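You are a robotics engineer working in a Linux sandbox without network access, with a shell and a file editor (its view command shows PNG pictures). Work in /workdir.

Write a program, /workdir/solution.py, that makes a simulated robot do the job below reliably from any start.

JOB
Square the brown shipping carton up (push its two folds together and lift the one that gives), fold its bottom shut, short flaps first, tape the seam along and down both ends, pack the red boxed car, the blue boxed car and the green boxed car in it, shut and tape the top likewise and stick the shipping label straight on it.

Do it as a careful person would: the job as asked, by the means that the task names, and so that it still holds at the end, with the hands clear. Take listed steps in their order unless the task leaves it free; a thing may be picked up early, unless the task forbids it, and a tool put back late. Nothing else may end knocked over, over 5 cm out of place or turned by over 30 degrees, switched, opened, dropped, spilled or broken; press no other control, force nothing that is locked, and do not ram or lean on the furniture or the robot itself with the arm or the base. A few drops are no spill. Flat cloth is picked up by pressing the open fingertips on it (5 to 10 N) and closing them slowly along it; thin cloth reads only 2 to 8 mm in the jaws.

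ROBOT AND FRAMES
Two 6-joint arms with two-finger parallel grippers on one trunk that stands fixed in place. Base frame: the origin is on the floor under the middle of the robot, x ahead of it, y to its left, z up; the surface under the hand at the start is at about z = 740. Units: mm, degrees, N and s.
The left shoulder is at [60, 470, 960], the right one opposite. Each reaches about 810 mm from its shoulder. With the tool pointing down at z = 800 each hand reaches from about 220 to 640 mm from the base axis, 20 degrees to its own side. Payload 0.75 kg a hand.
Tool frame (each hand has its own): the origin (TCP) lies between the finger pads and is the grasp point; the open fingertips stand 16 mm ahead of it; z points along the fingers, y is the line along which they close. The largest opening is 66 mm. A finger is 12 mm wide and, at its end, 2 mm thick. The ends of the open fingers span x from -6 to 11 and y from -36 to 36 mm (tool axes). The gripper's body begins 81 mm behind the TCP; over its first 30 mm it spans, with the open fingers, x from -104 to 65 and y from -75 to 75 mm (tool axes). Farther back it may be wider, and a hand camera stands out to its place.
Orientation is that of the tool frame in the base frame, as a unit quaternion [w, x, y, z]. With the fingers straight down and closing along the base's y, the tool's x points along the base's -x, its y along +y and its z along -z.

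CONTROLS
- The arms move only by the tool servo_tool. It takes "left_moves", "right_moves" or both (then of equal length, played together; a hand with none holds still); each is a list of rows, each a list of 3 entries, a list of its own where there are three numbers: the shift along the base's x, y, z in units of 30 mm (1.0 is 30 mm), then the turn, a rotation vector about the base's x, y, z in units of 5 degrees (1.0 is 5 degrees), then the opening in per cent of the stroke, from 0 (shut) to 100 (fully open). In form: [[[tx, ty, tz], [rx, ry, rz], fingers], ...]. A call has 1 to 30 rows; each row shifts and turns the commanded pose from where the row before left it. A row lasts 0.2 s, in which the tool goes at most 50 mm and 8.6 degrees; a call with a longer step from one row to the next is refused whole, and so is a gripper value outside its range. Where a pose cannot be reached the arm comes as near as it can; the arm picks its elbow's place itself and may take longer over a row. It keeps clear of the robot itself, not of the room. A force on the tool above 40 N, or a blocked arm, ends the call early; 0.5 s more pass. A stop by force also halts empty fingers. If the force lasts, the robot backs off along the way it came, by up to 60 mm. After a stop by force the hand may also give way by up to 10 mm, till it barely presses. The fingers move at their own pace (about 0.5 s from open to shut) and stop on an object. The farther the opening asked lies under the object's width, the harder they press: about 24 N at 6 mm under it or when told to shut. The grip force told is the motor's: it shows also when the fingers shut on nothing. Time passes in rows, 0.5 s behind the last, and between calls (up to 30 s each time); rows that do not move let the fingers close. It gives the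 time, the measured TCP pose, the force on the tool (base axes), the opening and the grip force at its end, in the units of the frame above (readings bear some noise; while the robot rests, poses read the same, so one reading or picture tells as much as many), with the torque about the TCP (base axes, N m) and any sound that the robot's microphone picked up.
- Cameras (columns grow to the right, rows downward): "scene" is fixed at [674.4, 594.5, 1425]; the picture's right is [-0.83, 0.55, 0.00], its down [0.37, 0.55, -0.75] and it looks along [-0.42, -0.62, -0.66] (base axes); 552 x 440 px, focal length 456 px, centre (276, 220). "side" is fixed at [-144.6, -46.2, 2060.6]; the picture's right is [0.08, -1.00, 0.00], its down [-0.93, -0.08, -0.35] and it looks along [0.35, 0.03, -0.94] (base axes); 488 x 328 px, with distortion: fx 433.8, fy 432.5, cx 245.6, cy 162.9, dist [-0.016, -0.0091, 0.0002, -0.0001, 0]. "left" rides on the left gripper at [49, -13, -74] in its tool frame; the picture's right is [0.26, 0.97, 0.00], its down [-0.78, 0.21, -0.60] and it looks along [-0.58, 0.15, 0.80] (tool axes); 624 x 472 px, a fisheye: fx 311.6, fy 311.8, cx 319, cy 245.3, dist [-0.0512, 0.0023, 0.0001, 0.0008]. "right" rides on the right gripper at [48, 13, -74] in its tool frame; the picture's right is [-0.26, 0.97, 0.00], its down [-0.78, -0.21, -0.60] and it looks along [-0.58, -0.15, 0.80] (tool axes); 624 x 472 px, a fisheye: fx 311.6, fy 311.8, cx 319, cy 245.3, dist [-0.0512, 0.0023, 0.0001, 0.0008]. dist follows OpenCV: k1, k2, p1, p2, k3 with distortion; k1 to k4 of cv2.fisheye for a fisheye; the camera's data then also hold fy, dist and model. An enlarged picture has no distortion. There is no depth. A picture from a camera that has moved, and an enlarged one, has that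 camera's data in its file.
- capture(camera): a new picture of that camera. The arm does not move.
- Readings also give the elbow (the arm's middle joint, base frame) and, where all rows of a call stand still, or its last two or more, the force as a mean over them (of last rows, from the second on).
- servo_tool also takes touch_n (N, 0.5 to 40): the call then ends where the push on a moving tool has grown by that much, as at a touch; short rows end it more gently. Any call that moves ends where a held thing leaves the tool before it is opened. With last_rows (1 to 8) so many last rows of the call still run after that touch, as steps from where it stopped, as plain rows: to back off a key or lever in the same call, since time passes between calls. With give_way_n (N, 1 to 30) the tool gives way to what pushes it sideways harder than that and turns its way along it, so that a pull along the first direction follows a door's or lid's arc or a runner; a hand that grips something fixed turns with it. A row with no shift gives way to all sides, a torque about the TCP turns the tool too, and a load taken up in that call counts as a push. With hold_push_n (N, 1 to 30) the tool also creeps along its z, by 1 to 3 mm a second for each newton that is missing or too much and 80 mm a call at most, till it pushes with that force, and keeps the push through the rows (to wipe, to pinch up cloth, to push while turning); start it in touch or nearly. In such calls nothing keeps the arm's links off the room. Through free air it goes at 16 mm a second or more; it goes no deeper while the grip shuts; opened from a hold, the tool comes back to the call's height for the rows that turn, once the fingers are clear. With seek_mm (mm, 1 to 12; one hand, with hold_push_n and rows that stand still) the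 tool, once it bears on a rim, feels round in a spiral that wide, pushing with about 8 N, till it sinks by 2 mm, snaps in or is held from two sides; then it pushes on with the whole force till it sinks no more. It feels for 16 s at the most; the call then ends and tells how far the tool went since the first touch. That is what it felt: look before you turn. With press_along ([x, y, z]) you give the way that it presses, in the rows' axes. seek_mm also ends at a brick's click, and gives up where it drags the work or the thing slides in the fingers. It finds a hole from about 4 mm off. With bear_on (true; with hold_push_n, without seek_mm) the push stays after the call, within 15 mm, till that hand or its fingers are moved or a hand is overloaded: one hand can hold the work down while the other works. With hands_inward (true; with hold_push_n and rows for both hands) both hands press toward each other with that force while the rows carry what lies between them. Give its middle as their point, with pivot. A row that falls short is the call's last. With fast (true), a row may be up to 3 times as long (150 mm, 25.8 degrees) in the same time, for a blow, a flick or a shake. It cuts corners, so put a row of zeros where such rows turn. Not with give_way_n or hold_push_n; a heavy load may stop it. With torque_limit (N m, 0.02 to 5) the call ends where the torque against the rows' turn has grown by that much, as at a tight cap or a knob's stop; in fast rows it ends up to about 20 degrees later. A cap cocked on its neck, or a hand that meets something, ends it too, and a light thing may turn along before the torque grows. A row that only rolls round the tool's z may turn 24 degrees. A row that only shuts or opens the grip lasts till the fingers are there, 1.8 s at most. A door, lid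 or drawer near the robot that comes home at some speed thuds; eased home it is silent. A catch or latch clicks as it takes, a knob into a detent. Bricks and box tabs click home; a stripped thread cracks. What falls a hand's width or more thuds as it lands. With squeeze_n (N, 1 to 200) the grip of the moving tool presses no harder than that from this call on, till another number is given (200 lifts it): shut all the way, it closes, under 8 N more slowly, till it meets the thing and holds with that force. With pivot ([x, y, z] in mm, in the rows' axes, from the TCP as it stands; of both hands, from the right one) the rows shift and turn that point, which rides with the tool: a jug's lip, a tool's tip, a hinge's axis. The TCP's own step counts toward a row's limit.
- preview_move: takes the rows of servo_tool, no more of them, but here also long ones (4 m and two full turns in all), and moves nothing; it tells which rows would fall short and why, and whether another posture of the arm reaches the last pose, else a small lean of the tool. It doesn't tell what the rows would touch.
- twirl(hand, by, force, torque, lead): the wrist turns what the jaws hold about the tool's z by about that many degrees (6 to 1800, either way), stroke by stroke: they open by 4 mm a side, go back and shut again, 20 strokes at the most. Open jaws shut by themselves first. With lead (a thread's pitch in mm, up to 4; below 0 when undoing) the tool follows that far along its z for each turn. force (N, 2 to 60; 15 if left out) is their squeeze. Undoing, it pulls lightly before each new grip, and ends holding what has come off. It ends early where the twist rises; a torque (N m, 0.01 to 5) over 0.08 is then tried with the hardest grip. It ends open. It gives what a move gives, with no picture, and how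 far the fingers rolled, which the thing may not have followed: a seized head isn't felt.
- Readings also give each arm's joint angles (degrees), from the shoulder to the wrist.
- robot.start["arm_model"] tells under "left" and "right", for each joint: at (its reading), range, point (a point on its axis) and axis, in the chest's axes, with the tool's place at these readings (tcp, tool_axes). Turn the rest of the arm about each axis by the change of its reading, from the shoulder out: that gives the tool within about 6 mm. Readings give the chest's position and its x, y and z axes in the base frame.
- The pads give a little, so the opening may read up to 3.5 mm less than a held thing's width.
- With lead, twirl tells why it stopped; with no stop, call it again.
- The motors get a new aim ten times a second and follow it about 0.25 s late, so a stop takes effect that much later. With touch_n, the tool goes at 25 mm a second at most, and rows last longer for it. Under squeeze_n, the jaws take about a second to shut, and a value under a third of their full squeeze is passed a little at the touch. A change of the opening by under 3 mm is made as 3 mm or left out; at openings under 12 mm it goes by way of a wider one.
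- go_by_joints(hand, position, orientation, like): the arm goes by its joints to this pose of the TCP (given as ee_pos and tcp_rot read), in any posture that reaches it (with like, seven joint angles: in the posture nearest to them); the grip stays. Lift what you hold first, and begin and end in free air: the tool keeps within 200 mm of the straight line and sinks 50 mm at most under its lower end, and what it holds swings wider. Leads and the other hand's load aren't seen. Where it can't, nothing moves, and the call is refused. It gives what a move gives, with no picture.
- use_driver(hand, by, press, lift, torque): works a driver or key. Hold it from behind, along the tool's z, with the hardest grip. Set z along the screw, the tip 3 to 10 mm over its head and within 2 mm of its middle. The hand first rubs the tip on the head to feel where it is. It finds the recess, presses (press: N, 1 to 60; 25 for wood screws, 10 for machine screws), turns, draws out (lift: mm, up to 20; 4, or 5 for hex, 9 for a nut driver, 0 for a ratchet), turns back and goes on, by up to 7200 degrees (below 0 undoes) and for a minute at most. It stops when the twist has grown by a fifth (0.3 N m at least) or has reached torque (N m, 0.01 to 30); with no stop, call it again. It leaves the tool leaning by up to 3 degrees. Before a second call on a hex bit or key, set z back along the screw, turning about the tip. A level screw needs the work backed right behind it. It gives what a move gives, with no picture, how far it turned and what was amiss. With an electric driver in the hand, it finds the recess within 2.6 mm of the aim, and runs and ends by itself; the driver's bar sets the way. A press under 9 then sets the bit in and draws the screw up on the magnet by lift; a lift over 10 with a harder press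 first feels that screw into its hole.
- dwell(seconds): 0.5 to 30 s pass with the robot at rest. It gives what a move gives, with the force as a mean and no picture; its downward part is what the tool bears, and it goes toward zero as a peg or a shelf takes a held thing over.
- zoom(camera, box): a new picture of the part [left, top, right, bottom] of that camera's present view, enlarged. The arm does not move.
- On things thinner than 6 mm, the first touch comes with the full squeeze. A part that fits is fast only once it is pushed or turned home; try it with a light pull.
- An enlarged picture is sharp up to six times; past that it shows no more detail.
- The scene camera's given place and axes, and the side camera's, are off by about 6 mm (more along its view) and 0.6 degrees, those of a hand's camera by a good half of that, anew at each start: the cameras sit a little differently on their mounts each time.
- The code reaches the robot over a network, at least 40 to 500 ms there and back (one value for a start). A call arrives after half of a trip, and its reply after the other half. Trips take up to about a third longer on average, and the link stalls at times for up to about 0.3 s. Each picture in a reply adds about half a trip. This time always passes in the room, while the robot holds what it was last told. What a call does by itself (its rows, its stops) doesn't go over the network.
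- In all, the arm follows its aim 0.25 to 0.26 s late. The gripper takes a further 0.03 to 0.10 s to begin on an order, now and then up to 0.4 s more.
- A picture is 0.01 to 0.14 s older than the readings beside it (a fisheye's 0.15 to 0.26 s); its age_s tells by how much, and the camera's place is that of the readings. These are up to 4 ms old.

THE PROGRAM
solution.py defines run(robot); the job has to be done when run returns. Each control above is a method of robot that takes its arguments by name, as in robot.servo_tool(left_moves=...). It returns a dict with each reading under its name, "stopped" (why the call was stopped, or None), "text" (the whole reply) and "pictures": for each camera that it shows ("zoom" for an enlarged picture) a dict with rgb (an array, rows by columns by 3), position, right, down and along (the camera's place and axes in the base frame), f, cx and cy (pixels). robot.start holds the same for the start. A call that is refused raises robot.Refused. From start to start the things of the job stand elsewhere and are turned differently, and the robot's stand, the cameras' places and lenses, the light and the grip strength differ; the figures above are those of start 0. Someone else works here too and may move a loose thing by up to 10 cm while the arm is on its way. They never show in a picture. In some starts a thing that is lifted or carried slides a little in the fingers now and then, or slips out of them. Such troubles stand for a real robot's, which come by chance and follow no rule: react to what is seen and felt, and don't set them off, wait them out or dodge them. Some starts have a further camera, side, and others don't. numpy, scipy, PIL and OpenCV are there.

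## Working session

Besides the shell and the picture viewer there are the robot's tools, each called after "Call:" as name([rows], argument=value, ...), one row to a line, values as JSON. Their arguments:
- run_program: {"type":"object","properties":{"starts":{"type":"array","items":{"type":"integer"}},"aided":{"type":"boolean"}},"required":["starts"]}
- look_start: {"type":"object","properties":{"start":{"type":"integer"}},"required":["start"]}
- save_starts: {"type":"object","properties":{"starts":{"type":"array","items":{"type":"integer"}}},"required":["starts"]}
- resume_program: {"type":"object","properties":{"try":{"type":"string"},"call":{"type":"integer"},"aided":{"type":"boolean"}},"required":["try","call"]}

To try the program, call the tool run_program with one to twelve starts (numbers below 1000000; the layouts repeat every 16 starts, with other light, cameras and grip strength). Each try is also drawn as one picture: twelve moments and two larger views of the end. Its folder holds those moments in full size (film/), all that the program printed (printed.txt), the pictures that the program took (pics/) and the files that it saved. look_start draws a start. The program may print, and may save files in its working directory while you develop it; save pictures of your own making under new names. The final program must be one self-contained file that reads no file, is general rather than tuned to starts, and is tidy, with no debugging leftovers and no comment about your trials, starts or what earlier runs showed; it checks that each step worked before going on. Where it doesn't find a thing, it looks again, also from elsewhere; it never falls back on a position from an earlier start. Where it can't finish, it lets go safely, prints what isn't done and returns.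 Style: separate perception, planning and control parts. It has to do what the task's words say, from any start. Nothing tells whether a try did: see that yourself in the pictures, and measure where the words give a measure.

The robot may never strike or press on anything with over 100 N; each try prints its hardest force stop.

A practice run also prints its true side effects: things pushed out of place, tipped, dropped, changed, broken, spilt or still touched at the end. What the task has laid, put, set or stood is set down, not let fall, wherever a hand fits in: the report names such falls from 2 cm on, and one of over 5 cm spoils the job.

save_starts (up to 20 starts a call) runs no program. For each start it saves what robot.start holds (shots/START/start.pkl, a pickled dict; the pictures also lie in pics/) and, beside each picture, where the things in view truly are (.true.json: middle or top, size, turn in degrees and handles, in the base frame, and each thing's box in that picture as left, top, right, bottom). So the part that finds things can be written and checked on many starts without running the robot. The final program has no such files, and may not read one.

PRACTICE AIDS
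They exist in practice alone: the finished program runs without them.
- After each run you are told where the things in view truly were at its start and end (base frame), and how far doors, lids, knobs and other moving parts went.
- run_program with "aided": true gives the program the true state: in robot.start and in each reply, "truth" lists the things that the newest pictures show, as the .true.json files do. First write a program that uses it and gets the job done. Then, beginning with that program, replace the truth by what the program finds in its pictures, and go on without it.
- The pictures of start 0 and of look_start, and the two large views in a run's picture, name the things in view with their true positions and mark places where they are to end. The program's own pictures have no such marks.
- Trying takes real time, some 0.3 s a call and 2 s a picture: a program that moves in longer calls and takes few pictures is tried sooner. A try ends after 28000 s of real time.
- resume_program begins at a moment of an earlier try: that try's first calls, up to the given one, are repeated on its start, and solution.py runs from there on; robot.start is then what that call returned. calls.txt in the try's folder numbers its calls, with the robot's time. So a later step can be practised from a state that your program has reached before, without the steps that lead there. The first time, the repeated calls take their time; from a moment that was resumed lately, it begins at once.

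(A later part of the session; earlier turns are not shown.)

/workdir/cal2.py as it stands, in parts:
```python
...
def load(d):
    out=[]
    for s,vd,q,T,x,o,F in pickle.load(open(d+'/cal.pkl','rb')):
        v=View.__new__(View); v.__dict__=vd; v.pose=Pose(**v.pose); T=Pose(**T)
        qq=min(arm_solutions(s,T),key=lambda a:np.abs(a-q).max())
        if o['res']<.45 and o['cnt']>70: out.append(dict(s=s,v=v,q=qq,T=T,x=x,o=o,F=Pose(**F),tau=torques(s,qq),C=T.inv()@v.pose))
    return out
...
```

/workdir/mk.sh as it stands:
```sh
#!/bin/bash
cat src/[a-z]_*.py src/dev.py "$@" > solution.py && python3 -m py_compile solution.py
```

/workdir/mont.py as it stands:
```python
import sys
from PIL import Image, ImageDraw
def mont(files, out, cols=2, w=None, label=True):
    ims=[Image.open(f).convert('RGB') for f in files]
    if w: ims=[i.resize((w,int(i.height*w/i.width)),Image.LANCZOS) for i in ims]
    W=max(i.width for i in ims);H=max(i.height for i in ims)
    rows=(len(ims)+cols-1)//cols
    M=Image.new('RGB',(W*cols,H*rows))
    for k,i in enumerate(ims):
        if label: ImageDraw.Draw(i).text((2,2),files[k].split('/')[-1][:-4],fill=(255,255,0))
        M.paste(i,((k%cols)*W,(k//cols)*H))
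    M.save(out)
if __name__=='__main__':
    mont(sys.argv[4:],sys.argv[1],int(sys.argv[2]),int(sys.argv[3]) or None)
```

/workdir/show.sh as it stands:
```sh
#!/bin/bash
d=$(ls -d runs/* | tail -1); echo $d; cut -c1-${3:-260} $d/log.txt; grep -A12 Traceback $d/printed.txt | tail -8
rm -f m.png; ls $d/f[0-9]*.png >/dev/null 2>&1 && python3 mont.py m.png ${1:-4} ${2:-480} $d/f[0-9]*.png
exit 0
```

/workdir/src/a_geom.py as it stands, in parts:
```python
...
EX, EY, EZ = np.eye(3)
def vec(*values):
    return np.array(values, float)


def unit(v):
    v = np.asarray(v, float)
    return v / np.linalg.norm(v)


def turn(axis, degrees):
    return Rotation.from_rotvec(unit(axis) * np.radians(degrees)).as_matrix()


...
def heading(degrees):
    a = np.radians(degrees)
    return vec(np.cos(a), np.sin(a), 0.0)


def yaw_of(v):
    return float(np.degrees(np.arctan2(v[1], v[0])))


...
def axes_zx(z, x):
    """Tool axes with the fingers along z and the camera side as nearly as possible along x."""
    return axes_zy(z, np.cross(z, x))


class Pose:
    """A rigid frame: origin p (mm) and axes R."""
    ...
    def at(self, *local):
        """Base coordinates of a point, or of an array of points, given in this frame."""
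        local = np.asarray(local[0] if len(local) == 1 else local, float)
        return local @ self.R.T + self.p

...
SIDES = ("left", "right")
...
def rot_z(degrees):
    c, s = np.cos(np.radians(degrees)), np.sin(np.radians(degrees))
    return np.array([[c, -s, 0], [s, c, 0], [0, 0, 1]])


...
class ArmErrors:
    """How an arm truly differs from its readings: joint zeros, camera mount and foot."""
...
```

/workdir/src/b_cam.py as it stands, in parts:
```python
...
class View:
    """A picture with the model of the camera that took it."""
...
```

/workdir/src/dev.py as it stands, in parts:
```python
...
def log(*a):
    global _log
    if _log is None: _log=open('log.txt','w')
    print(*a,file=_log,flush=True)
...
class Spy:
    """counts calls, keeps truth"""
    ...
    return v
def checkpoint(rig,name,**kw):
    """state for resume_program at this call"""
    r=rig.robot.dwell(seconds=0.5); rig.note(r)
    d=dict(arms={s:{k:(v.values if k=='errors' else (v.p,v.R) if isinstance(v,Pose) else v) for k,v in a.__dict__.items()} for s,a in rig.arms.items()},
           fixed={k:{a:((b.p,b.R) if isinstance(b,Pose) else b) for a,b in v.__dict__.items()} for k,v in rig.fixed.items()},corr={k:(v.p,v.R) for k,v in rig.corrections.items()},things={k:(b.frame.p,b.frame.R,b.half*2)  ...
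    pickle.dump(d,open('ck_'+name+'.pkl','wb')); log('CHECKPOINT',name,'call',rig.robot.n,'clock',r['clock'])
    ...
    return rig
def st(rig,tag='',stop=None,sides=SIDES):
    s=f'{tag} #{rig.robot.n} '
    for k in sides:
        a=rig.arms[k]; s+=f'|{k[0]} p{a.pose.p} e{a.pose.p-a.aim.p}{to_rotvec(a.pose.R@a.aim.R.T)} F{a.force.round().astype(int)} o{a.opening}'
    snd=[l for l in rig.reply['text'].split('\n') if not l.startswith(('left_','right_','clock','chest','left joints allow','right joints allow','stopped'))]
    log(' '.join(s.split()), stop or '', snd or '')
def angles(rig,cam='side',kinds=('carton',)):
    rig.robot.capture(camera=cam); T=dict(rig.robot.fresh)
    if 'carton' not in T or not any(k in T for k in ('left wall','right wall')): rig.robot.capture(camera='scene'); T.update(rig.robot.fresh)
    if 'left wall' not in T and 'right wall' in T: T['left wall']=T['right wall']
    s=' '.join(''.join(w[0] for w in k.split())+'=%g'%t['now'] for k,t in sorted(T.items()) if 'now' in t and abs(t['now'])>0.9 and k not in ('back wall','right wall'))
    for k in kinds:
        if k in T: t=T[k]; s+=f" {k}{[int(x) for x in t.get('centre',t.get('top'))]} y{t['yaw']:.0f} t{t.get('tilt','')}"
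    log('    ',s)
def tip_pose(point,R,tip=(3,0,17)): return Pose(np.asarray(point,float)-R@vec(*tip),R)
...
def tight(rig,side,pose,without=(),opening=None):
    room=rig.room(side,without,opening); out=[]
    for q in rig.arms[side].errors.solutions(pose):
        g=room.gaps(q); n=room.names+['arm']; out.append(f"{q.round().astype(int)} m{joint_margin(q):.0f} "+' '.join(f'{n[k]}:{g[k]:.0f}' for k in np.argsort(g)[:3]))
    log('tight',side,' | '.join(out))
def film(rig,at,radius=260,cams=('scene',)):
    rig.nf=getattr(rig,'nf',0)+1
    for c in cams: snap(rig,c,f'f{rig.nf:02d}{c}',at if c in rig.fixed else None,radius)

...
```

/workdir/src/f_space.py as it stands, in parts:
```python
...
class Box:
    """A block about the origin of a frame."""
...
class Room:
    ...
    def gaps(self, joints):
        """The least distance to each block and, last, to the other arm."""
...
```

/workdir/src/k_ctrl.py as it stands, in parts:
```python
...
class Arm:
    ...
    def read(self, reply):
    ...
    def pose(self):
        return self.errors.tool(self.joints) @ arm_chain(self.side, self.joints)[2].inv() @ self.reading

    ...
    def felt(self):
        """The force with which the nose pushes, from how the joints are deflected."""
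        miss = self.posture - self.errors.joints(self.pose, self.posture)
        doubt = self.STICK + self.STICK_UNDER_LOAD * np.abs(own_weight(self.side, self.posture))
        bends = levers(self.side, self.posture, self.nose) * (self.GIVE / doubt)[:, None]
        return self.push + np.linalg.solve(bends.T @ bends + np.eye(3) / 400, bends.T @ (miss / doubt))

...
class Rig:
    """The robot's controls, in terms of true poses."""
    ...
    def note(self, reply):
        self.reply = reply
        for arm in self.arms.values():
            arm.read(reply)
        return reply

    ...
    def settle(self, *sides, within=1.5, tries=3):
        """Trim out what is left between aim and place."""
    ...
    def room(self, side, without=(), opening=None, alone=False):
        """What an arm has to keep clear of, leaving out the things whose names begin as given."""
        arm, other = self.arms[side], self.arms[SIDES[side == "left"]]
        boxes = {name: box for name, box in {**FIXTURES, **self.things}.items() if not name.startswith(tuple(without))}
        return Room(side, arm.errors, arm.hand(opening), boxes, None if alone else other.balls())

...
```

```bash
cd /workdir; python3 - <<'E'
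import re
s=open('src/dev.py').read()
a=s.index('def checkpoint'); b=s.index('def st(rig')
new='''def _enc(v):
    if isinstance(v,Pose): return ('POSE',v.p,v.R)
    if isinstance(v,Box): return ('BOX',v.frame.p,v.frame.R,v.half*2)
    if isinstance(v,ArmErrors): return ('ERR',v.side,v.values)
    if isinstance(v,dict): return {k:_enc(x) for k,x in v.items()}
    if isinstance(v,list): return [_enc(x) for x in v]
    if type(v).__name__ in globals() and hasattr(v,'__dict__') and not isinstance(v,(View,type)): return ('OBJ',type(v).__name__,_enc(v.__dict__))
    return v
def _dec(v):
    if isinstance(v,tuple) and v and isinstance(v[0],str):
        if v[0]=='POSE': return Pose(*v[1:])
        if v[0]=='BOX': return Box(Pose(*v[1:3]),v[3])
        if v[0]=='ERR': return ArmErrors(*v[1:])
        if v[0]=='OBJ': o=object.__new__(globals()[v[1]]); o.__dict__.update(_dec(v[2])); return o
    if isinstance(v,dict): return {k:_dec(x) for k,x in v.items()}
    if isinstance(v,list): return [_dec(x) for x in v]
    return v
class DevRig(Rig):
    """stores its state before each move so that any call can be resumed"""
    def keep(s):
        n=s.robot.n
        if n==getattr(s,'kept',None): return
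        s.kept=n
        with open('states.pkl','ab') as f:
            pickle.dump((n,dict(arms={k:_enc(a.__dict__) for k,a in s.arms.items()},corr=_enc(s.corrections),things=_enc(s.things),truth=s.robot.truth,kw=_enc(s.kw),
              fixed={k:_enc({a:b for a,b in v.__dict__.items() if a in('pose','f','c','fisheye','dist','size')}) for k,v in s.fixed.items()})),f)
    def move(s,*a,**k): s.keep(); return Rig.move(s,*a,**k)
    def go(s,*a,**k): s.keep(); return Rig.go(s,*a,**k)
    def play(s,*a,**k): s.keep(); return Rig.play(s,*a,**k)
def mark(rig,name,**kw):
    rig.kw.update(kw); rig.note(rig.robot.dwell(seconds=0.5)); rig.keep(); log('MARK',name,'call',rig.robot.n,'clock',rig.reply['clock'])
def mkrig(robot,ck=None,call=None):
    robot=Spy(robot)
    if ck is None: rig=DevRig(robot); rig.kw={}; return rig
    robot.start=dict(robot.start); robot.start.setdefault('pictures',{}); rig=DevRig(robot); rig.fixed={}
    if call is None:
        d=pickle.load(open('/workdir/runs/'+ck+'.pkl','rb')); robot.n=d['n']; P=lambda v: Pose(*v) if isinstance(v,tuple) else v
        for s,a in d['arms'].items(): rig.arms[s].__dict__.update({k:(ArmErrors(s,v) if k=='errors' else P(v)) for k,v in a.items()})
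        for k,v in d['fixed'].items(): w=View.__new__(View); w.__dict__={a:P(b) for a,b in v.items()}; rig.fixed[k]=w
        rig.corrections={k:Pose(*v) for k,v in d['corr'].items()}; rig.things={k:Box(Pose(*v[:2]),v[2]) for k,v in d.get('things',{}).items()}; rig.kw=d['kw']
    else:
        with open('/workdir/runs/'+ck+'/states.pkl','rb') as f:
            while True:
                n,d=pickle.load(f)
                if n==call: break
        robot.n=call
        for s,a in d['arms'].items(): rig.arms[s].__dict__.update(_dec(a))
        for k,v in d['fixed'].items(): w=View.__new__(View); w.__dict__=_dec(v); rig.fixed[k]=w
        rig.corrections=_dec(d['corr']); rig.things=_dec(d['things']); rig.kw=_dec(d['kw'])
    robot.truth={**d['truth'],**robot.truth}; rig.note(robot.start)
    return rig
'''
open('src/dev.py','w').write(s[:a]+new+s[b:])
E
cat > exp/sq.py <<'E'
def diag(th): return np.sqrt(200**2+145**2+2*200*145*np.cos(np.radians(th)))
def undiag(d): return np.degrees(np.arccos(np.clip((d*d-200**2-145**2)/(2*200*145),-1,1)))
tp=vec(9,0,17)
def hands(l,r,lam,fold,lam2=None):
    x=unit(r-l); return {'left':tip_pose(l,axes_zx(turn(fold,-lam)@np.cross(fold,x),x),tp),'right':tip_pose(r,axes_zx(turn(fold,lam if lam2 is None else lam2)@np.cross(fold,x),-x),tp)}
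def tips(rig): return [a.pose.at(tp) for a in (rig.left,rig.right)]
def rep(rig,C,tag,s):
    l,r=tips(rig); d=np.linalg.norm(r-l); x=unit(r-l)
    log(tag,f'#{rig.robot.n} d={d:.1f} ({undiag(d):.0f}) eL{C.R.T@(l-rig.left.aim.at(tp))} eR{C.R.T@(r-rig.right.aim.at(tp))} felt {x@rig.left.felt():.1f} {-x@rig.right.felt():.1f} gaps',[int(rig.room(k).gaps(rig.arms[k].posture).min()) for k in SIDES],s or ''); angles(rig)
E
cat > exp/e26.py <<'E'
def run(robot):
    rig=mkrig(robot,'033_start1/ck_table'); C=Pose(*rig.kw['C']); u,v=C.x,C.y; zl,zr=rig.kw['zl'],rig.kw['zr']; rig.kw['C']=C
    for a in rig.arms.values(): a.nose=tp
    s=rig.move(hands(C.at(-106,-10,zl),C.at(251,-10,zr+2.6),20,v),pushes={'left':0*EZ,'right':0*EZ},rest=1); rig.settle('left','right',within=0.6)
    l0,r0=C.at(-100,-10,zl-.5),C.at(245,-10,zr+2.6)
    s=rig.move(hands(l0+2*u,r0-2*u,20,v),speed=15,rest=1)
    s=rig.move(hands(l0,r0,20,v),pushes={'left':11*u-1*EZ,'right':-11*u},rest=1)
    for th,f,lam in ((8,15,20),(16,14.5,20),(25,12,20),(35,8,22)):
        r=l0+200*u+turn(v,-th)@u*145; x=unit(r-l0)
        s=rig.move(hands(l0,r,lam,v,lam-th*.4),pushes={'left':f*x-1*EZ,'right':-f*x+.5*EZ},speed=30,rest=1); rep(rig,C,f'th{th} f{f}',s)
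        if s: return
    for th,f,z,lam in ((45,6,60,20),(60,4.5,110,28),(75,4,150,38),(90,3.5,180,45)):
        m=C.at(60,-10,z); d=diag(th)
        s=rig.move(hands(m-u*d/2,m+u*d/2,lam,v),pushes={'left':f*u+.5*EZ,'right':-f*u+.5*EZ},speed=50,rest=1); rep(rig,C,f'th{th} f{f}',s)
        if s: return
    film(rig,C.at(70,0,160),cams=('left','right','scene'))
    mark(rig,'90',f=f)
E
./mk.sh exp/sq.py exp/e26.py
```

```text
(no output)
```

Call:
resume_program(try="033_start1", call=58, aided=true)

```text
start 1: the program ran to its end; ended at 143 s after 26 calls; force stops 0; side effects: ship carton is still touched; ship carton right is still touched; ship carton back is still touched; ship carton left is still touched; picture: runs/040_start1/film.png
truly, at the start (base frame, mm): brown shipping carton middle [495.0, 66.0, 742.0], turned -103.0 degrees; red boxed car middle [405.0, 366.0, 761.0], turned -53.0 degrees; brown shipping carton inside top [449.0, 76.0, 816.0], turned -103.0 degrees; blue boxed car middle [659.0, 246.0, 761.0], turned -18.0 degrees; green boxed car middle [543.0, 375.0, 761.0], turned -80.0 degrees; shipping label middle [643.0, -376.0, 815.0], turned -59.0 degrees; brown shipping carton left bottom flap middle [417.0, 112.0, 748.0], turned to 0.0 degrees (shut 90.0, open 0.0); brown shipping carton back bottom flap middle [375.0, -56.0, 751.0], turned to 0.0 degrees (shut 90.0, open 0.0); brown shipping carton front bottom flap middle [407.0, 86.0, 742.0], turned to 0.0 degrees (shut 90.0, open 0.0); brown shipping carton left wall middle [501.0, 93.0, 748.0], turned to 2.0 degrees (shut 90.0, open 0.0); brown shipping carton back wall middle [463.0, -75.0, 751.0], turned to 178.0 degrees (shut 90.0, open 0.0); brown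 shipping carton left top flap middle [585.0, 74.0, 748.0], turned to 0.0 degrees (shut 90.0, open 0.0); brown shipping carton front top flap middle [583.0, 46.0, 742.0], turned to 0.0 degrees (shut 90.0, open 0.0); brown shipping carton back top flap middle [551.0, -95.0, 751.0], turned to 0.0 degrees (shut 90.0, open 0.0)
truly, at the end (base frame, mm): brown shipping carton middle [487.0, 48.0, 858.0], turned -103.0 degrees; red boxed car middle [405.0, 366.0, 761.0], turned -53.0 degrees; blue boxed car middle [659.0, 246.0, 761.0], turned -18.0 degrees; green boxed car middle [543.0, 375.0, 761.0], turned -80.0 degrees; shipping label middle [643.0, -376.0, 815.0], turned -59.0 degrees; brown shipping carton left wall middle [496.0, 85.0, 984.0], turned to 95.0 degrees (shut 90.0, open 0.0); brown shipping carton right wall middle [460.0, -70.0, 856.0], turned to 95.0 degrees (shut 90.0, open 0.0); brown shipping carton back wall middle [469.0, -33.0, 982.0], turned to 85.0 degrees (shut 90.0, open 0.0); brown shipping carton left bottom flap middle [412.0, 104.0, 984.0], turned to 0.0 degrees (shut 90.0, open 0.0); brown shipping carton right bottom flap middle [376.0, -50.0, 856.0], turned to -0.0 degrees (shut 90.0, open 0.0); brown shipping carton left top flap middle [580.0, 65.0, 984.0], turned to 0.0 degrees (shut 90.0, open 0.0); brown shipping carton right top flap middle [544.0, -89.0, 856.0], turned to 0.0 degrees (shut 90.0, open 0.0); brown shipping carton back bottom flap middle [381.0, -13.0, 982.0], turned to 0.0 degrees (shut 90.0, open 0.0); brown shipping carton front bottom flap middle [399.0, 68.0, 858.0], turned to -0.0 degrees (shut 90.0, open 0.0); brown shipping carton back top flap middle [556.0, -53.0, 981.0], turned to 0.0 degrees (shut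 90.0, open 0.0); brown shipping carton front top flap middle [575.0, 28.0, 858.0], turned to 0.4 degrees (shut 90.0, open 0.0)
truly, parts that move: brown shipping carton left bottom flap turns from 90 (shut) to 0 (open) degrees: 0 at the start, 0 to 0 on the way, 0 at the end; brown shipping carton back bottom flap turns from 90 (shut) to 0 (open) degrees: 0 at the start, 0 to 0 on the way, 0 at the end; brown shipping carton front bottom flap turns from 90 (shut) to 0 (open) degrees: 0 at the start, 0 to 0 on the way, -0 at the end; brown shipping carton left wall turns from 90 (shut) to 0 (open) degrees: 2 at the start, 2 to 95 on the way, 95 at the end; brown shipping carton back wall turns from 90 (shut) to 0 (open) degrees: 178 at the start, 85 to 178 on the way, 85 at the end; brown shipping carton left top flap turns from 90 (shut) to 0 (open) degrees: 0 at the start, 0 to 0 on the way, 0 at the end; brown shipping carton front top flap turns from 90 (shut) to 0 (open) degrees: 0 at the start, 0 to 0.4 on the way, 0.4 at the end; brown shipping carton back top flap turns from 90 (shut) to 0 (open) degrees: 0 at the start, 0 to 0 on the way, 0 at the end
```

```bash
cd /workdir; ./show.sh 3 500
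```

```text
runs/040_start1
th8 f15 #65 d=343.4 (11) eL[4.2 3.5 4.7] eR[ 3.7  5.6 -0.7] felt 16.0 19.4 gaps [-1, -3] 
     lw=9.3 carton[494, 63, 744] y-103 t1
th16 f14.5 #67 d=340.6 (18) eL[3.3 2.5 2.1] eR[2.2 5.7 1.8] felt 15.2 24.1 gaps [-1, 9] 
     lw=17.3 carton[494, 64, 743] y-103 t1
th25 f12 #69 d=335.4 (27) eL[3.  2.8 2.6] eR[1.2 4.1 3.3] felt 12.0 12.0 gaps [-2, 24] 
     lw=27.5 carton[493, 64, 743] y-103 t1
th35 f8 #71 d=324.6 (40) eL[ 5.5  8.  17.2] eR[3.6 5.  4.1] felt 7.5 8.7 gaps [-17, 47] 
     lw=42.5 carton[496, 60, 751] y-104 t5
th45 f6 #73 d=326.6 (38) eL[-5.2  4.2  0.8] eR[2.  4.7 0.5] felt 10.5 10.7 gaps [53, 26] 
     lw=38.9 carton[498, 75, 770] y-103 t16
th60 f4.5 #75 d=289.1 (67) eL[ 7.1 -1.  -0.2] eR[-3.8 -1.8 -0. ] felt 4.7 6.9 gaps [102, 65] 
     lw=67.6 carton[490, 62, 800] y-103 t28
th75 f4 #77 d=266.6 (80) eL[ 5.4 -0.2  0.4] eR[-3.8 -1.  -1.1] felt 4.5 -0.7 gaps [123, 103] 
     lw=80.3 carton[489, 57, 833] y-103 t33
th90 f3.5 #79 d=237.5 (95) eL[ 6.6 -0.8  3.4] eR[-2.9 -1.9 -0.3] felt 3.9 3.8 gaps [136, 121] 
     lw=95 carton[487, 48, 858] y-103 t39
MARK 90 call 84 clock 142.7
```

View /workdir/m.png

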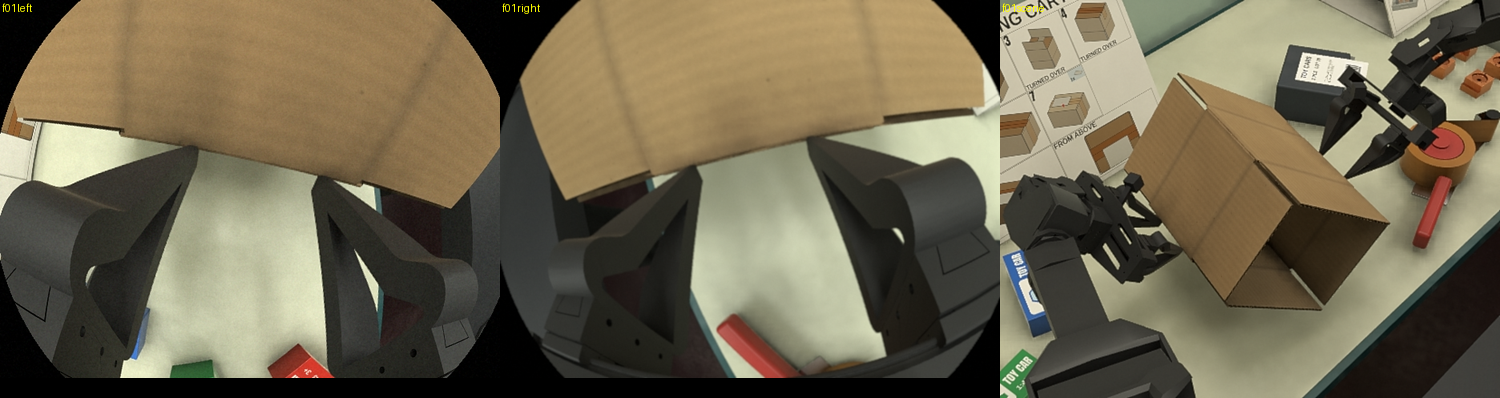

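```bash
cd /workdir; cat > exp/e27.py <<'E'
def run(robot):
    rig=mkrig(robot,'040_start1',84); C=rig.kw['C']; u,v=C.x,C.y; f=3.5
    def hold(th,z,lam,psi,f,speed=60,x=u):
        m=vec(440,20,740+z); d=diag(th); w=np.cross(EZ,x)
        return rig.move(hands(m-x*d/2,m+x*d/2,lam,turn(x,psi)@w),pushes={'left':f*x+.5*EZ,'right':-f*x+.5*EZ},speed=speed,spin=25,rest=1)
    for th,z,lam,psi,f in ((95,230,55,-15,3.5),(95,230,70,-40,3.5),(95,230,82,-65,3.5),(95,220,90,-90,3.5),(105,200,90,-90,3.2),(110,160,90,-90,3.0)):
        s=hold(th,z,lam,psi,f); rep(rig,C,f'th{th} f{f} psi{psi}',s); log('   ',rig.left.posture,rig.right.posture)
        if s: return
    film(rig,C.at(70,0,160),cams=('left','right','scene'))
    s=hold(110,134,90,-90,3,30); rep(rig,C,'down',s); mark(rig,'down')
    for th,f in ((105,1.5),(100,0),(90,0),(75,0),(55,0)):
        s=hold(th,134,90,-90,f,30); rep(rig,C,f'th{th} f{f}',s)
    film(rig,C.at(70,0,160),cams=('left','right','scene'))
    mark(rig,'free')
E
./mk.sh exp/sq.py exp/e27.py
```

```text
(no output)
```

Call:
resume_program(try="040_start1", call=84, aided=true)

```text
start 1: the program ran to its end; ended at 169 s after 32 calls; force stops 0; side effects: none; picture: runs/041_start1/film.png
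truly, at the start (base frame, mm): brown shipping carton middle [495.0, 66.0, 742.0], turned -103.0 degrees; red boxed car middle [405.0, 366.0, 761.0], turned -53.0 degrees; brown shipping carton inside top [449.0, 76.0, 816.0], turned -103.0 degrees; blue boxed car middle [659.0, 246.0, 761.0], turned -18.0 degrees; green boxed car middle [543.0, 375.0, 761.0], turned -80.0 degrees; shipping label middle [643.0, -376.0, 815.0], turned -59.0 degrees; brown shipping carton left bottom flap middle [417.0, 112.0, 748.0], turned to 0.0 degrees (shut 90.0, open 0.0); brown shipping carton back bottom flap middle [375.0, -56.0, 751.0], turned to 0.0 degrees (shut 90.0, open 0.0); brown shipping carton front bottom flap middle [407.0, 86.0, 742.0], turned to 0.0 degrees (shut 90.0, open 0.0); brown shipping carton left wall middle [501.0, 93.0, 748.0], turned to 2.0 degrees (shut 90.0, open 0.0); brown shipping carton back wall middle [463.0, -75.0, 751.0], turned to 178.0 degrees (shut 90.0, open 0.0); brown shipping carton left top flap middle [585.0, 74.0, 748.0], turned to 0.0 degrees (shut 90.0, open 0.0); brown shipping carton front top flap middle [583.0, 46.0, 742.0], turned to 0.0 degrees (shut 90.0, open 0.0); brown shipping carton back top flap middle [551.0, -95.0, 751.0], turned to 0.0 degrees (shut 90.0, open 0.0)
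truly, at the end (base frame, mm): brown shipping carton middle [397.0, 82.0, 866.0], turned -135.0 degrees; red boxed car middle [405.0, 366.0, 761.0], turned -53.0 degrees; brown shipping carton inside top [450.0, 30.0, 914.0], turned -135.0 degrees; blue boxed car middle [659.0, 246.0, 761.0], turned -18.0 degrees; green boxed car middle [543.0, 375.0, 761.0], turned -80.0 degrees; shipping label middle [643.0, -376.0, 815.0], turned -59.0 degrees; brown shipping carton right wall middle [368.0, -51.0, 866.0], turned to 79.9 degrees (shut 90.0, open 0.0); brown shipping carton left wall middle [512.0, 94.0, 866.0], turned to 79.9 degrees (shut 90.0, open 0.0); brown shipping carton right bottom flap middle [368.0, -51.0, 953.0], turned to -0.0 degrees (shut 90.0, open 0.0); brown shipping carton left bottom flap middle [512.0, 94.0, 953.0], turned to 0.0 degrees (shut 90.0, open 0.0); brown shipping carton right top flap middle [368.0, -51.0, 780.0], turned to 0.0 degrees (shut 90.0, open 0.0); brown shipping carton back wall middle [483.0, -39.0, 866.0], turned to 100.1 degrees (shut 90.0, open 0.0); brown shipping carton left top flap middle [512.0, 94.0, 780.0], turned to 0.0 degrees (shut 90.0, open 0.0); brown shipping carton front bottom flap middle [397.0, 82.0, 957.0], turned to -0.0 degrees (shut 90.0, open 0.0); brown shipping carton back bottom flap middle [483.0, -39.0, 957.0], turned to 0.0 degrees (shut 90.0, open 0.0); brown shipping carton front top flap middle [397.0, 82.0, 776.0], turned to -0.1 degrees (shut 90.0, open 0.0)
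truly, parts that move: brown shipping carton left bottom flap turns from 90 (shut) to 0 (open) degrees: 0 at the start, 0 to 0 on the way, 0 at the end; brown shipping carton back bottom flap turns from 90 (shut) to 0 (open) degrees: 0 at the start, 0 to 0 on the way, 0 at the end; brown shipping carton front bottom flap turns from 90 (shut) to 0 (open) degrees: 0 at the start, 0 to 0 on the way, -0 at the end; brown shipping carton left wall turns from 90 (shut) to 0 (open) degrees: 2 at the start, 2 to 115.7 on the way, 79.9 at the end; brown shipping carton back wall turns from 90 (shut) to 0 (open) degrees: 178 at the start, 64.3 to 178 on the way, 100.1 at the end; brown shipping carton left top flap turns from 90 (shut) to 0 (open) degrees: 0 at the start, 0 to 0 on the way, 0 at the end; brown shipping carton front top flap turns from 90 (shut) to 0 (open) degrees: 0 at the start, -0.3 to 0.4 on the way, -0.1 at the end; brown shipping carton back top flap turns from 90 (shut) to 0 (open) degrees: 0 at the start, 0 to 0 on the way, 0 at the end
```

```bash
cd /workdir; ./show.sh 3 500
```

```text
runs/041_start1
th95 f3.5 psi-15 #85 d=227.9 (99) eL[ 5.7 -1.1 -0.2] eR[-2.9 -2.7  1. ] felt 2.0 5.9 gaps [160, 144] 
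     lw=99.9 carton[440, 58, 904] y-115 t42
    [19.8 34.9 72.9 54.3 83.2 94.7] [ 30.6  14.5 106.7  67.4  45.2  89.8]
th95 f3.5 psi-40 #87 d=228.6 (99) eL[ 5.8 -2.4  0.7] eR[-2.2 -2.4  1.8] felt 3.3 6.0 gaps [133, 114] 
     lw=100.1 carton[426, 61, 902] y-131 t53
    [ 17.   41.8  73.3  69.7  91.8 108.9] [ 26.7  20.5 111.9  92.6  57.8  86.6]
th95 f3.5 psi-65 #89 d=228.2 (99) eL[ 6.8 -2.1  1.1] eR[-1.5 -0.9  2.1] felt 2.4 4.0 gaps [131, 96] 
     lw=100.8 carton[400, 65, 918] y-140 t70
    [ 16.1  41.7  82.4  82.1  91.6 124.7] [ 27.8  23.1 118.6 111.7  64.2  94.6]
th95 f3.5 psi-90 #91 d=227.8 (99) eL[ 6.6 -2.3  0.8] eR[-2.3 -2.   2.1] felt 3.9 4.4 gaps [120, 84] 
     lw=101.9 carton[382, 69, 934] y-143 t90
    [ 16.1  39.6  91.2  89.2  87.6 141.2] [ 30.8  23.6 123.8 125.1  64.9 111.8]
th105 f3.2 psi-90 #93 d=208.5 (108) eL[ 4.3 -3.1  2.2] eR[-1.7 -0.9  1.5] felt 4.6 4.8 gaps [109, 64] 
     lw=110.2 carton[377, 64, 915] y-145 t90
    [ 17.4  42.3  90.9  90.2  86.7 138.6] [ 32.1  27.8 122.  127.1  65.8 109.3]
th110 f3.0 psi-90 #95 d=198.7 (112) eL[ 3.5 -2.5  2.1] eR[-0.8 -0.9  3.1] felt 4.3 2.7 gaps [78, 26] 
     lw=114.5 carton[375, 60, 876] y-146 t90
    [ 18.1  47.7  89.7  90.9  86.4 134.6] [ 32.7  35.1 120.  129.2  69.1 105. ]
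down #100 d=195.8 (113) eL[ 5.5 -2.4  2.4] eR[-1.7 -0.8  4.8] felt 2.4 -0.2 gaps [52, 1] 
     lw=115.7 carton[374, 59, 866] y-146 t90
MARK down call 102 clock 159.0
th105 f1.5 #103 d=211.7 (106) eL[ 2.4 -2.2  2.2] eR[-0.4 -1.1  2.2] felt 4.0 3.6 gaps [52, 0] 
     lw=108.7 carton[378, 65, 866] y-144 t90
th100 f0 #105 d=226.9 (99) eL[-0.7 -0.4  1.3] eR[0.5 1.2 1.8] felt 3.3 3.2 gaps [52, -1] 
     lw=101.9 carton[384, 70, 866] y-142 t90
th90 f0 #107 d=246.5 (90) eL[-0.1 -0.4  0.6] eR[-0.6  0.4  0.9] felt 2.3 0.2 gaps [52, -1] 
     lw=92.6 carton[389, 76, 866] y-139 t90
th75 f0 #109 d=273.6 (76) eL[ 1.5 -0.7  1.4] eR[-0.6  0.4  2.2] felt 1.7 1.8 gaps [52, -1] 
     lw=79.9 carton[397, 82, 866] y-135 t90
th55 f0 #111 d=304.3 (57) eL[ 1.7 -0.8  1.6] eR[-1.   0.1  1.9] felt 1.3 0.2 gaps [40, -1] 
     lw=79.9 carton[397, 82, 866] y-135 t90
MARK free call 116 clock 168.6
```

View /workdir/m.png

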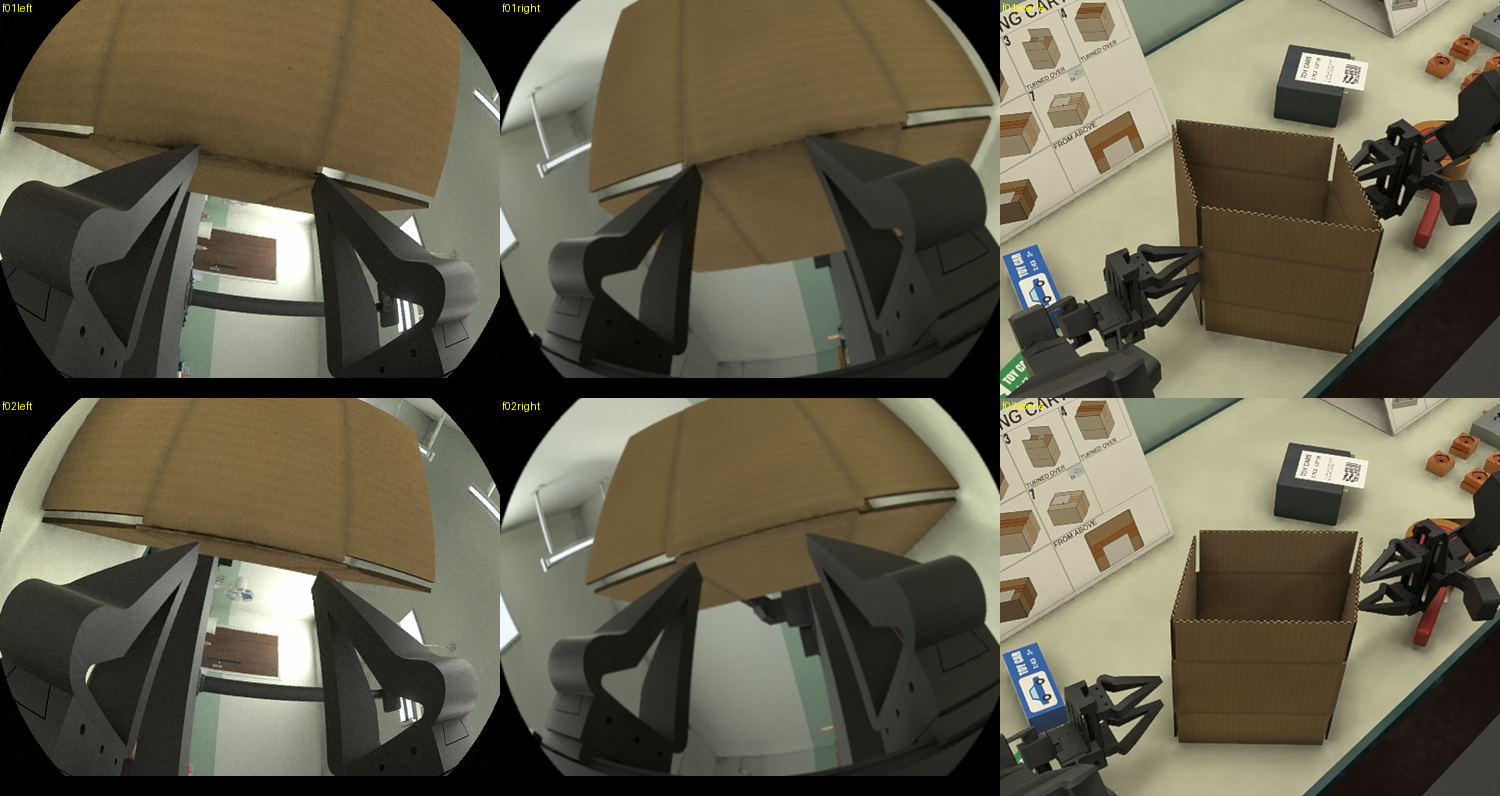

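```bash
cd /workdir; python3 - <<'E'
import pickle
d=pickle.load(open('runs/041_start1/f02scene.pkl','rb'))
for k,t in d['truth'].items(): print(k,{a:b for a,b in t.items() if a not in('name','box','box_px')})
E
```

```text
carton {'centre': [397.0, 82.0, 866.0], 'size': [200.0, 106.0, 4.0], 'yaw': -135.0, 'tilt': 90, 'foot_top_z': [813.0, 919.0]}
red boxed car {'centre': [405.0, 366.0, 761.0], 'size': [122.0, 52.0, 43.0], 'yaw': -53.0, 'tilt': 0, 'foot_top_z': [740.0, 783.0]}
inside {'top': [450.0, 30.0, 914.0], 'size': [188.0, 133.0], 'yaw': -135.0}
blue boxed car {'centre': [659.0, 246.0, 761.0], 'size': [122.0, 52.0, 43.0], 'yaw': -18.0, 'tilt': 0, 'foot_top_z': [740.0, 783.0]}
green boxed car {'centre': [543.0, 375.0, 761.0], 'size': [122.0, 52.0, 43.0], 'yaw': -80.0, 'tilt': 0, 'foot_top_z': [740.0, 783.0]}
shipping label {'centre': [643.0, -376.0, 815.0], 'size': [76.0, 114.0, 0.0], 'yaw': -59.0, 'tilt': 0, 'foot_top_z': [814.0, 816.0]}
left bottom flap {'centre': [512.0, 94.0, 953.0], 'handles': [[525.0, 75.0, 981.0]], 'moves': 'turns', 'axis': [0.58, -0.82, 0.0], 'pivot': [512.0, 94.0, 916.0], 'now': 0.0, 'shut_open': [90.0, 0.0]}
back bottom flap {'centre': [483.0, -39.0, 957.0], 'handles': [[461.0, -62.0, 985.0]], 'moves': 'turns', 'axis': [-0.7, -0.71, 0.0], 'pivot': [483.0, -39.0, 920.0], 'now': 0.0, 'shut_open': [90.0, 0.0]}
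front bottom flap {'centre': [397.0, 82.0, 957.0], 'handles': [[420.0, 105.0, 985.0]], 'moves': 'turns', 'axis': [0.7, 0.71, 0.0], 'pivot': [397.0, 82.0, 920.0], 'now': -0.0, 'shut_open': [90.0, 0.0]}
left wall {'centre': [512.0, 94.0, 866.0], 'moves': 'turns', 'axis': [0.0, 0.0, 1.0], 'pivot': [552.0, 33.0, 866.0], 'now': 79.9, 'shut_open': [90.0, 0.0]}
back wall {'centre': [483.0, -39.0, 866.0], 'moves': 'turns', 'axis': [0.0, 0.0, 1.0], 'pivot': [412.0, -109.0, 866.0], 'now': 100.1, 'shut_open': [90.0, 0.0]}
left top flap {'centre': [512.0, 94.0, 780.0], 'handles': [[512.0, 94.0, 752.0]], 'moves': 'turns', 'axis': [-0.58, 0.82, 0.0], 'pivot': [512.0, 94.0, 817.0], 'now': 0.0, 'shut_open': [90.0, 0.0]}
front top flap {'centre': [397.0, 82.0, 776.0], 'handles': [[397.0, 82.0, 748.0]], 'moves': 'turns', 'axis': [-0.7, -0.71, 0.0], 'pivot': [397.0, 82.0, 813.0], 'now': -0.1, 'shut_open': [90.0, 0.0]}
back top flap {'centre': [557.0, -45.0, 944.0], 'handles': [[578.0, -51.0, 925.0]], 'moves': 'turns', 'axis': [0.58, 0.66, 0.47], 'pivot': [530.0, -38.0, 968.0], 'now': 0.0, 'shut_open': [90.0, 0.0]}
red tape gun {'centre': [402.0, -348.0, 769.0], 'size': [307.0, 125.0, 58.0], 'yaw': -70.0, 'tilt': 0, 'foot_top_z': [740.0, 798.0], 'handles': [[355.0, -266.0, 769.0]]}
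guide pillar {'centre': [405.0, -595.0, 775.0], 'size': [16.0, 16.0, 70.0], 'yaw': -90.0, 'tilt': 0, 'foot_top_z': [740.0, 810.0]}
cavity insert {'centre': [560.0, -600.0, 753.0], 'size': [42.0, 36.0, 26.0], 'yaw': -87.0, 'tilt': 0, 'foot_top_z': [740.0, 766.0]}
clamp bar {'centre': [380.0, -755.0, 746.0], 'size': [26.0, 100.0, 12.0], 'yaw': -3.0, 'tilt': 0, 'foot_top_z': [740.0, 752.0]}
leaflet {'centre': [868.0, 84.0, 873.0], 'size': [420.0, 193.0, 265.0], 'yaw': -91.0, 'tilt': 0, 'foot_top_z': [740.0, 1005.0]}
label feeder {'centre': [666.0, -362.0, 777.0], 'size': [120.0, 118.0, 75.0], 'yaw': -59.0, 'tilt': 0, 'foot_top_z': [740.0, 815.0]}
right wall {'centre': [368.0, -51.0, 866.0], 'moves': 'turns', 'axis': [0.0, 0.0, 1.0], 'pivot': [328.0, 10.0, 866.0], 'now': 79.9, 'shut_open': [90.0, 0.0]}
right bottom flap {'centre': [368.0, -51.0, 953.0], 'handles': [[355.0, -32.0, 981.0]], 'moves': 'turns', 'axis': [-0.58, 0.82, 0.0], 'pivot': [368.0, -51.0, 916.0], 'now': -0.0, 'shut_open': [90.0, 0.0]}
right top flap {'centre': [368.0, -51.0, 780.0], 'handles': [[368.0, -51.0, 752.0]], 'moves': 'turns', 'axis': [0.58, -0.82, 0.0], 'pivot': [368.0, -51.0, 817.0], 'now': 0.0, 'shut_open': [90.0, 0.0]}
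```

```bash
cd /workdir; cat >> exp/sq.py <<'E'
def tbox(rig):
    """true frame of the standing carton: origin at the centre, x toward the right wall, z up"""
    rig.robot.capture(camera='side'); T=dict(rig.robot.fresh); rig.robot.capture(camera='scene'); T={**T,**rig.robot.fresh}
    t=T['carton']; x=heading(t['yaw']); c=vec(*t['centre']); th=next((T[k]['now'] for k in('left wall','right wall') if k in T),None)
    if th is None: th=180-T['back wall']['now'] if 'back wall' in T else 90
    n=np.cross(EZ,x); up=c[2]>0 and rig.kw.get('upright',False); sg=-1 if up else 1
    return Pose(c+sg*n*(1.9+72.5*np.sin(np.radians(th)))+x*72.5*np.cos(np.radians(th)),rot_z(t['yaw']))
def short_tip(B,e,al,r):
    a=np.radians(al); return B.at(e*(101.9-r*np.sin(a)+1.9*np.cos(a)),0,49.5+r*np.cos(a)+1.9*np.sin(a))
E
cat > exp/e28.py <<'E'
def run(robot):
    rig=mkrig(robot,'041_start1',95); C=rig.kw['C']; u,v=C.x,C.y
    def hold(th,z,f,speed=60,x=heading(-78)):
        m=vec(425,20,740+z); d=diag(th); w=np.cross(EZ,x)
        return rig.move(hands(m-x*d/2,m+x*d/2,90,-EZ),pushes={'left':f*x+.5*EZ,'right':-f*x+.5*EZ},speed=speed,spin=25,rest=1)
    for th,z,f in ((105,190,3.2),(118,180,3.2),(124,170,3.0),(110,150,2),(100,134,1),(90,132,0),(40,134,0)):
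        s=hold(th,z,f); rep(rig,C,f'th{th} f{f}',s)
        if s: return
    B=tbox(rig); log(B.p,yaw_of(B.x)); rig.things['carton']=Box(B,(215,160,253))
    E={'left':-1,'right':1}; tq=vec(-2.5,0,17)
    R={k:axes_zx(turn(B.y,e*33)@-EZ,e*B.x) for k,e in E.items()}
    P=lambda al,r: {k:tip_pose(short_tip(B,e,al,r),R[k],tq) for k,e in E.items()}
    for k in SIDES:
        rig.arms[k].nose=tq; tight(rig,k,P(-15,45)[k]); rig.go(k,P(-15,45)[k],grip=30)
    rig.settle(*SIDES); mark(rig,'short',B=B)
    film(rig,B.p,220,cams=('left','scene'))
    def rp(tag,s): st(rig,tag,s); angles(rig)
    for al,r in ((0,45),(30,45),(60,42),(90,38)):
        s=rig.move(P(al,r),speed=40,rest=1); rp(f'a{al}',s)
    film(rig,B.p,220,cams=('left','scene'))
    rig.move({k:[P(60,42)[k],P(20,45)[k]] for k in E},speed=60,rest=2); rp('rel',s)
    s=rig.move({k:[P(60,42)[k],P(90,38)[k],P(110,33)[k],P(130,30)[k]] for k in E},speed=40,rest=2); rp('a130',s)
    film(rig,B.p,220,cams=('left','scene'))
    rig.move({k:[P(90,38)[k],P(60,42)[k],P(20,45)[k]] for k in E},speed=60,rest=2); rp('rel',s)
    mark(rig,'end')
E
./mk.sh exp/sq.py exp/e28.py
```

```text
(no output)
```

Call:
resume_program(try="041_start1", call=95, aided=true)

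```text
start 1: the program crashed; ended at 155 s after 0 calls; force stops 0; side effects: ship carton is still touched; ship carton right is still touched; picture: runs/042_start1/film.png
truly, at the start (base frame, mm): brown shipping carton middle [495.0, 66.0, 742.0], turned -103.0 degrees; red boxed car middle [405.0, 366.0, 761.0], turned -53.0 degrees; brown shipping carton inside top [449.0, 76.0, 816.0], turned -103.0 degrees; blue boxed car middle [659.0, 246.0, 761.0], turned -18.0 degrees; green boxed car middle [543.0, 375.0, 761.0], turned -80.0 degrees; shipping label middle [643.0, -376.0, 815.0], turned -59.0 degrees; brown shipping carton left bottom flap middle [417.0, 112.0, 748.0], turned to 0.0 degrees (shut 90.0, open 0.0); brown shipping carton back bottom flap middle [375.0, -56.0, 751.0], turned to 0.0 degrees (shut 90.0, open 0.0); brown shipping carton front bottom flap middle [407.0, 86.0, 742.0], turned to 0.0 degrees (shut 90.0, open 0.0); brown shipping carton left wall middle [501.0, 93.0, 748.0], turned to 2.0 degrees (shut 90.0, open 0.0); brown shipping carton back wall middle [463.0, -75.0, 751.0], turned to 178.0 degrees (shut 90.0, open 0.0); brown shipping carton left top flap middle [585.0, 74.0, 748.0], turned to 0.0 degrees (shut 90.0, open 0.0); brown shipping carton front top flap middle [583.0, 46.0, 742.0], turned to 0.0 degrees (shut 90.0, open 0.0); brown shipping carton back top flap middle [551.0, -95.0, 751.0], turned to 0.0 degrees (shut 90.0, open 0.0)
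truly, at the end (base frame, mm): brown shipping carton middle [375.0, 60.0, 876.0], turned -146.0 degrees; red boxed car middle [405.0, 366.0, 761.0], turned -53.0 degrees; brown shipping carton inside top [418.0, 0.0, 923.0], turned -146.0 degrees; blue boxed car middle [659.0, 246.0, 761.0], turned -18.0 degrees; green boxed car middle [543.0, 375.0, 761.0], turned -80.0 degrees; shipping label middle [643.0, -376.0, 815.0], turned -59.0 degrees; brown shipping carton right wall middle [354.0, -37.0, 878.0], turned to 114.5 degrees (shut 90.0, open 0.0); brown shipping carton left wall middle [522.0, 78.0, 872.0], turned to 114.5 degrees (shut 90.0, open 0.0); brown shipping carton right bottom flap middle [356.0, -35.0, 965.0], turned to -0.0 degrees (shut 90.0, open 0.0); brown shipping carton left bottom flap middle [523.0, 80.0, 959.0], turned to 0.0 degrees (shut 90.0, open 0.0); brown shipping carton back wall middle [501.0, -18.0, 875.0], turned to 65.5 degrees (shut 90.0, open 0.0); brown shipping carton front bottom flap middle [377.0, 62.0, 966.0], turned to -0.0 degrees (shut 90.0, open 0.0); brown shipping carton right top flap middle [352.0, -38.0, 792.0], turned to 0.0 degrees (shut 90.0, open 0.0); brown shipping carton back bottom flap middle [503.0, -16.0, 965.0], turned to 0.0 degrees (shut 90.0, open 0.0); brown shipping carton left top flap middle [520.0, 77.0, 786.0], turned to 0.0 degrees (shut 90.0, open 0.0); brown shipping carton front top flap middle [373.0, 58.0, 786.0], turned to 0.4 degrees (shut 90.0, open 0.0)
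truly, parts that move: brown shipping carton left bottom flap turns from 90 (shut) to 0 (open) degrees: 0 at the start, 0 to 0 on the way, 0 at the end; brown shipping carton back bottom flap turns from 90 (shut) to 0 (open) degrees: 0 at the start, 0 to 0 on the way, 0 at the end; brown shipping carton front bottom flap turns from 90 (shut) to 0 (open) degrees: 0 at the start, 0 to 0 on the way, -0 at the end; brown shipping carton left wall turns from 90 (shut) to 0 (open) degrees: 2 at the start, 2 to 114.5 on the way, 114.5 at the end; brown shipping carton back wall turns from 90 (shut) to 0 (open) degrees: 178 at the start, 65.5 to 178 on the way, 65.5 at the end; brown shipping carton left top flap turns from 90 (shut) to 0 (open) degrees: 0 at the start, 0 to 0 on the way, 0 at the end; brown shipping carton front top flap turns from 90 (shut) to 0 (open) degrees: 0 at the start, 0 to 0.4 on the way, 0.4 at the end; brown shipping carton back top flap turns from 90 (shut) to 0 (open) degrees: 0 at the start, 0 to 0 on the way, 0 at the end
Traceback (most recent call last):
  File "solution.py", line 1129, in run
    rig=mkrig(robot,'041_start1',95); C=rig.kw['C']; u,v=C.x,C.y
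  File "solution.py", line 1043, in mkrig
    n,d=pickle.load(f)
        ~~~~~~~~~~~^^^
EOFError: Ran out of input
```

```bash
cd /workdir; ./show.sh 4 420
```

```text
runs/042_start1
  File "solution.py", line 1129, in run
    rig=mkrig(robot,'041_start1',95); C=rig.kw['C']; u,v=C.x,C.y
  File "solution.py", line 1043, in mkrig
    n,d=pickle.load(f)
        ~~~~~~~~~~~^^^
EOFError: Ran out of inputcut: runs/042_start1/log.txt: No such file or directory
```

```bash
cd /workdir; sed -i 's/if n==call: break/if n>=call: break/' src/dev.py; ./mk.sh exp/sq.py exp/e28.py
```

```text
(no output)
```

Call:
resume_program(try="041_start1", call=95, aided=true)

```text
start 1: the program ran to its end; ended at 209 s after 45 calls; force stops 0; side effects: none; picture: runs/043_start1/film.png
truly, at the start (base frame, mm): brown shipping carton middle [495.0, 66.0, 742.0], turned -103.0 degrees; red boxed car middle [405.0, 366.0, 761.0], turned -53.0 degrees; brown shipping carton inside top [449.0, 76.0, 816.0], turned -103.0 degrees; blue boxed car middle [659.0, 246.0, 761.0], turned -18.0 degrees; green boxed car middle [543.0, 375.0, 761.0], turned -80.0 degrees; shipping label middle [643.0, -376.0, 815.0], turned -59.0 degrees; brown shipping carton left bottom flap middle [417.0, 112.0, 748.0], turned to 0.0 degrees (shut 90.0, open 0.0); brown shipping carton back bottom flap middle [375.0, -56.0, 751.0], turned to 0.0 degrees (shut 90.0, open 0.0); brown shipping carton front bottom flap middle [407.0, 86.0, 742.0], turned to 0.0 degrees (shut 90.0, open 0.0); brown shipping carton left wall middle [501.0, 93.0, 748.0], turned to 2.0 degrees (shut 90.0, open 0.0); brown shipping carton back wall middle [463.0, -75.0, 751.0], turned to 178.0 degrees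 (shut 90.0, open 0.0); brown shipping carton left top flap middle [585.0, 74.0, 748.0], turned to 0.0 degrees (shut 90.0, open 0.0); brown shipping carton front top flap middle [583.0, 46.0, 742.0], turned to 0.0 degrees (shut 90.0, open 0.0); brown shipping carton back top flap middle [551.0, -95.0, 751.0], turned to 0.0 degrees (shut 90.0, open 0.0)
truly, at the end (base frame, mm): brown shipping carton middle [399.0, -33.0, 866.0], turned -30.0 degrees; red boxed car middle [405.0, 366.0, 761.0], turned -53.0 degrees; brown shipping carton inside top [436.0, 31.0, 914.0], turned -30.0 degrees; blue boxed car middle [659.0, 246.0, 761.0], turned -18.0 degrees; green boxed car middle [543.0, 375.0, 761.0], turned -80.0 degrees; shipping label middle [643.0, -376.0, 815.0], turned -59.0 degrees; brown shipping carton front bottom flap middle [399.0, -33.0, 957.0], turned to -0.2 degrees (shut 90.0, open 0.0); brown shipping carton back bottom flap middle [526.0, 44.0, 957.0], turned to -0.2 degrees (shut 90.0, open 0.0); brown shipping carton left bottom flap middle [375.0, 56.0, 953.0], turned to 1.4 degrees (shut 90.0, open 0.0); brown shipping carton back wall middle [526.0, 44.0, 866.0], turned to 119.9 degrees (shut 90.0, open 0.0); brown shipping carton left wall middle [375.0, 56.0, 866.0], turned to 60.1 degrees (shut 90.0, open 0.0); brown shipping carton right bottom flap middle [550.0, -45.0, 953.0], turned to 1.3 degrees (shut 90.0, open 0.0); brown shipping carton right wall middle [551.0, -45.0, 866.0], turned to 60.1 degrees (shut 90.0, open 0.0); brown shipping carton front top flap middle [399.0, -33.0, 776.0], turned to -0.2 degrees (shut 90.0, open 0.0); brown shipping carton back top flap middle [526.0, 44.0, 776.0], turned to 0.5 degrees (shut 90.0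, open 0.0); brown shipping carton left top flap middle [375.0, 56.0, 780.0], turned to 0.0 degrees (shut 90.0, open 0.0)
truly, parts that move: brown shipping carton left bottom flap turns from 90 (shut) to 0 (open) degrees: 0 at the start, 0 to 4 on the way, 1.4 at the end; brown shipping carton back bottom flap turns from 90 (shut) to 0 (open) degrees: 0 at the start, -0.2 to 0 on the way, -0.2 at the end; brown shipping carton front bottom flap turns from 90 (shut) to 0 (open) degrees: 0 at the start, -0.3 to 0 on the way, -0.2 at the end; brown shipping carton left wall turns from 90 (shut) to 0 (open) degrees: 2 at the start, 2 to 129.5 on the way, 60.1 at the end; brown shipping carton back wall turns from 90 (shut) to 0 (open) degrees: 178 at the start, 50.5 to 178 on the way, 119.9 at the end; brown shipping carton left top flap turns from 90 (shut) to 0 (open) degrees: 0 at the start, 0 to 0 on the way, 0 at the end; brown shipping carton front top flap turns from 90 (shut) to 0 (open) degrees: 0 at the start, -0.2 to 0.4 on the way, -0.2 at the end; brown shipping carton back top flap turns from 90 (shut) to 0 (open) degrees: 0 at the start, -0.4 to 0.6 on the way, 0.5 at the end
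```

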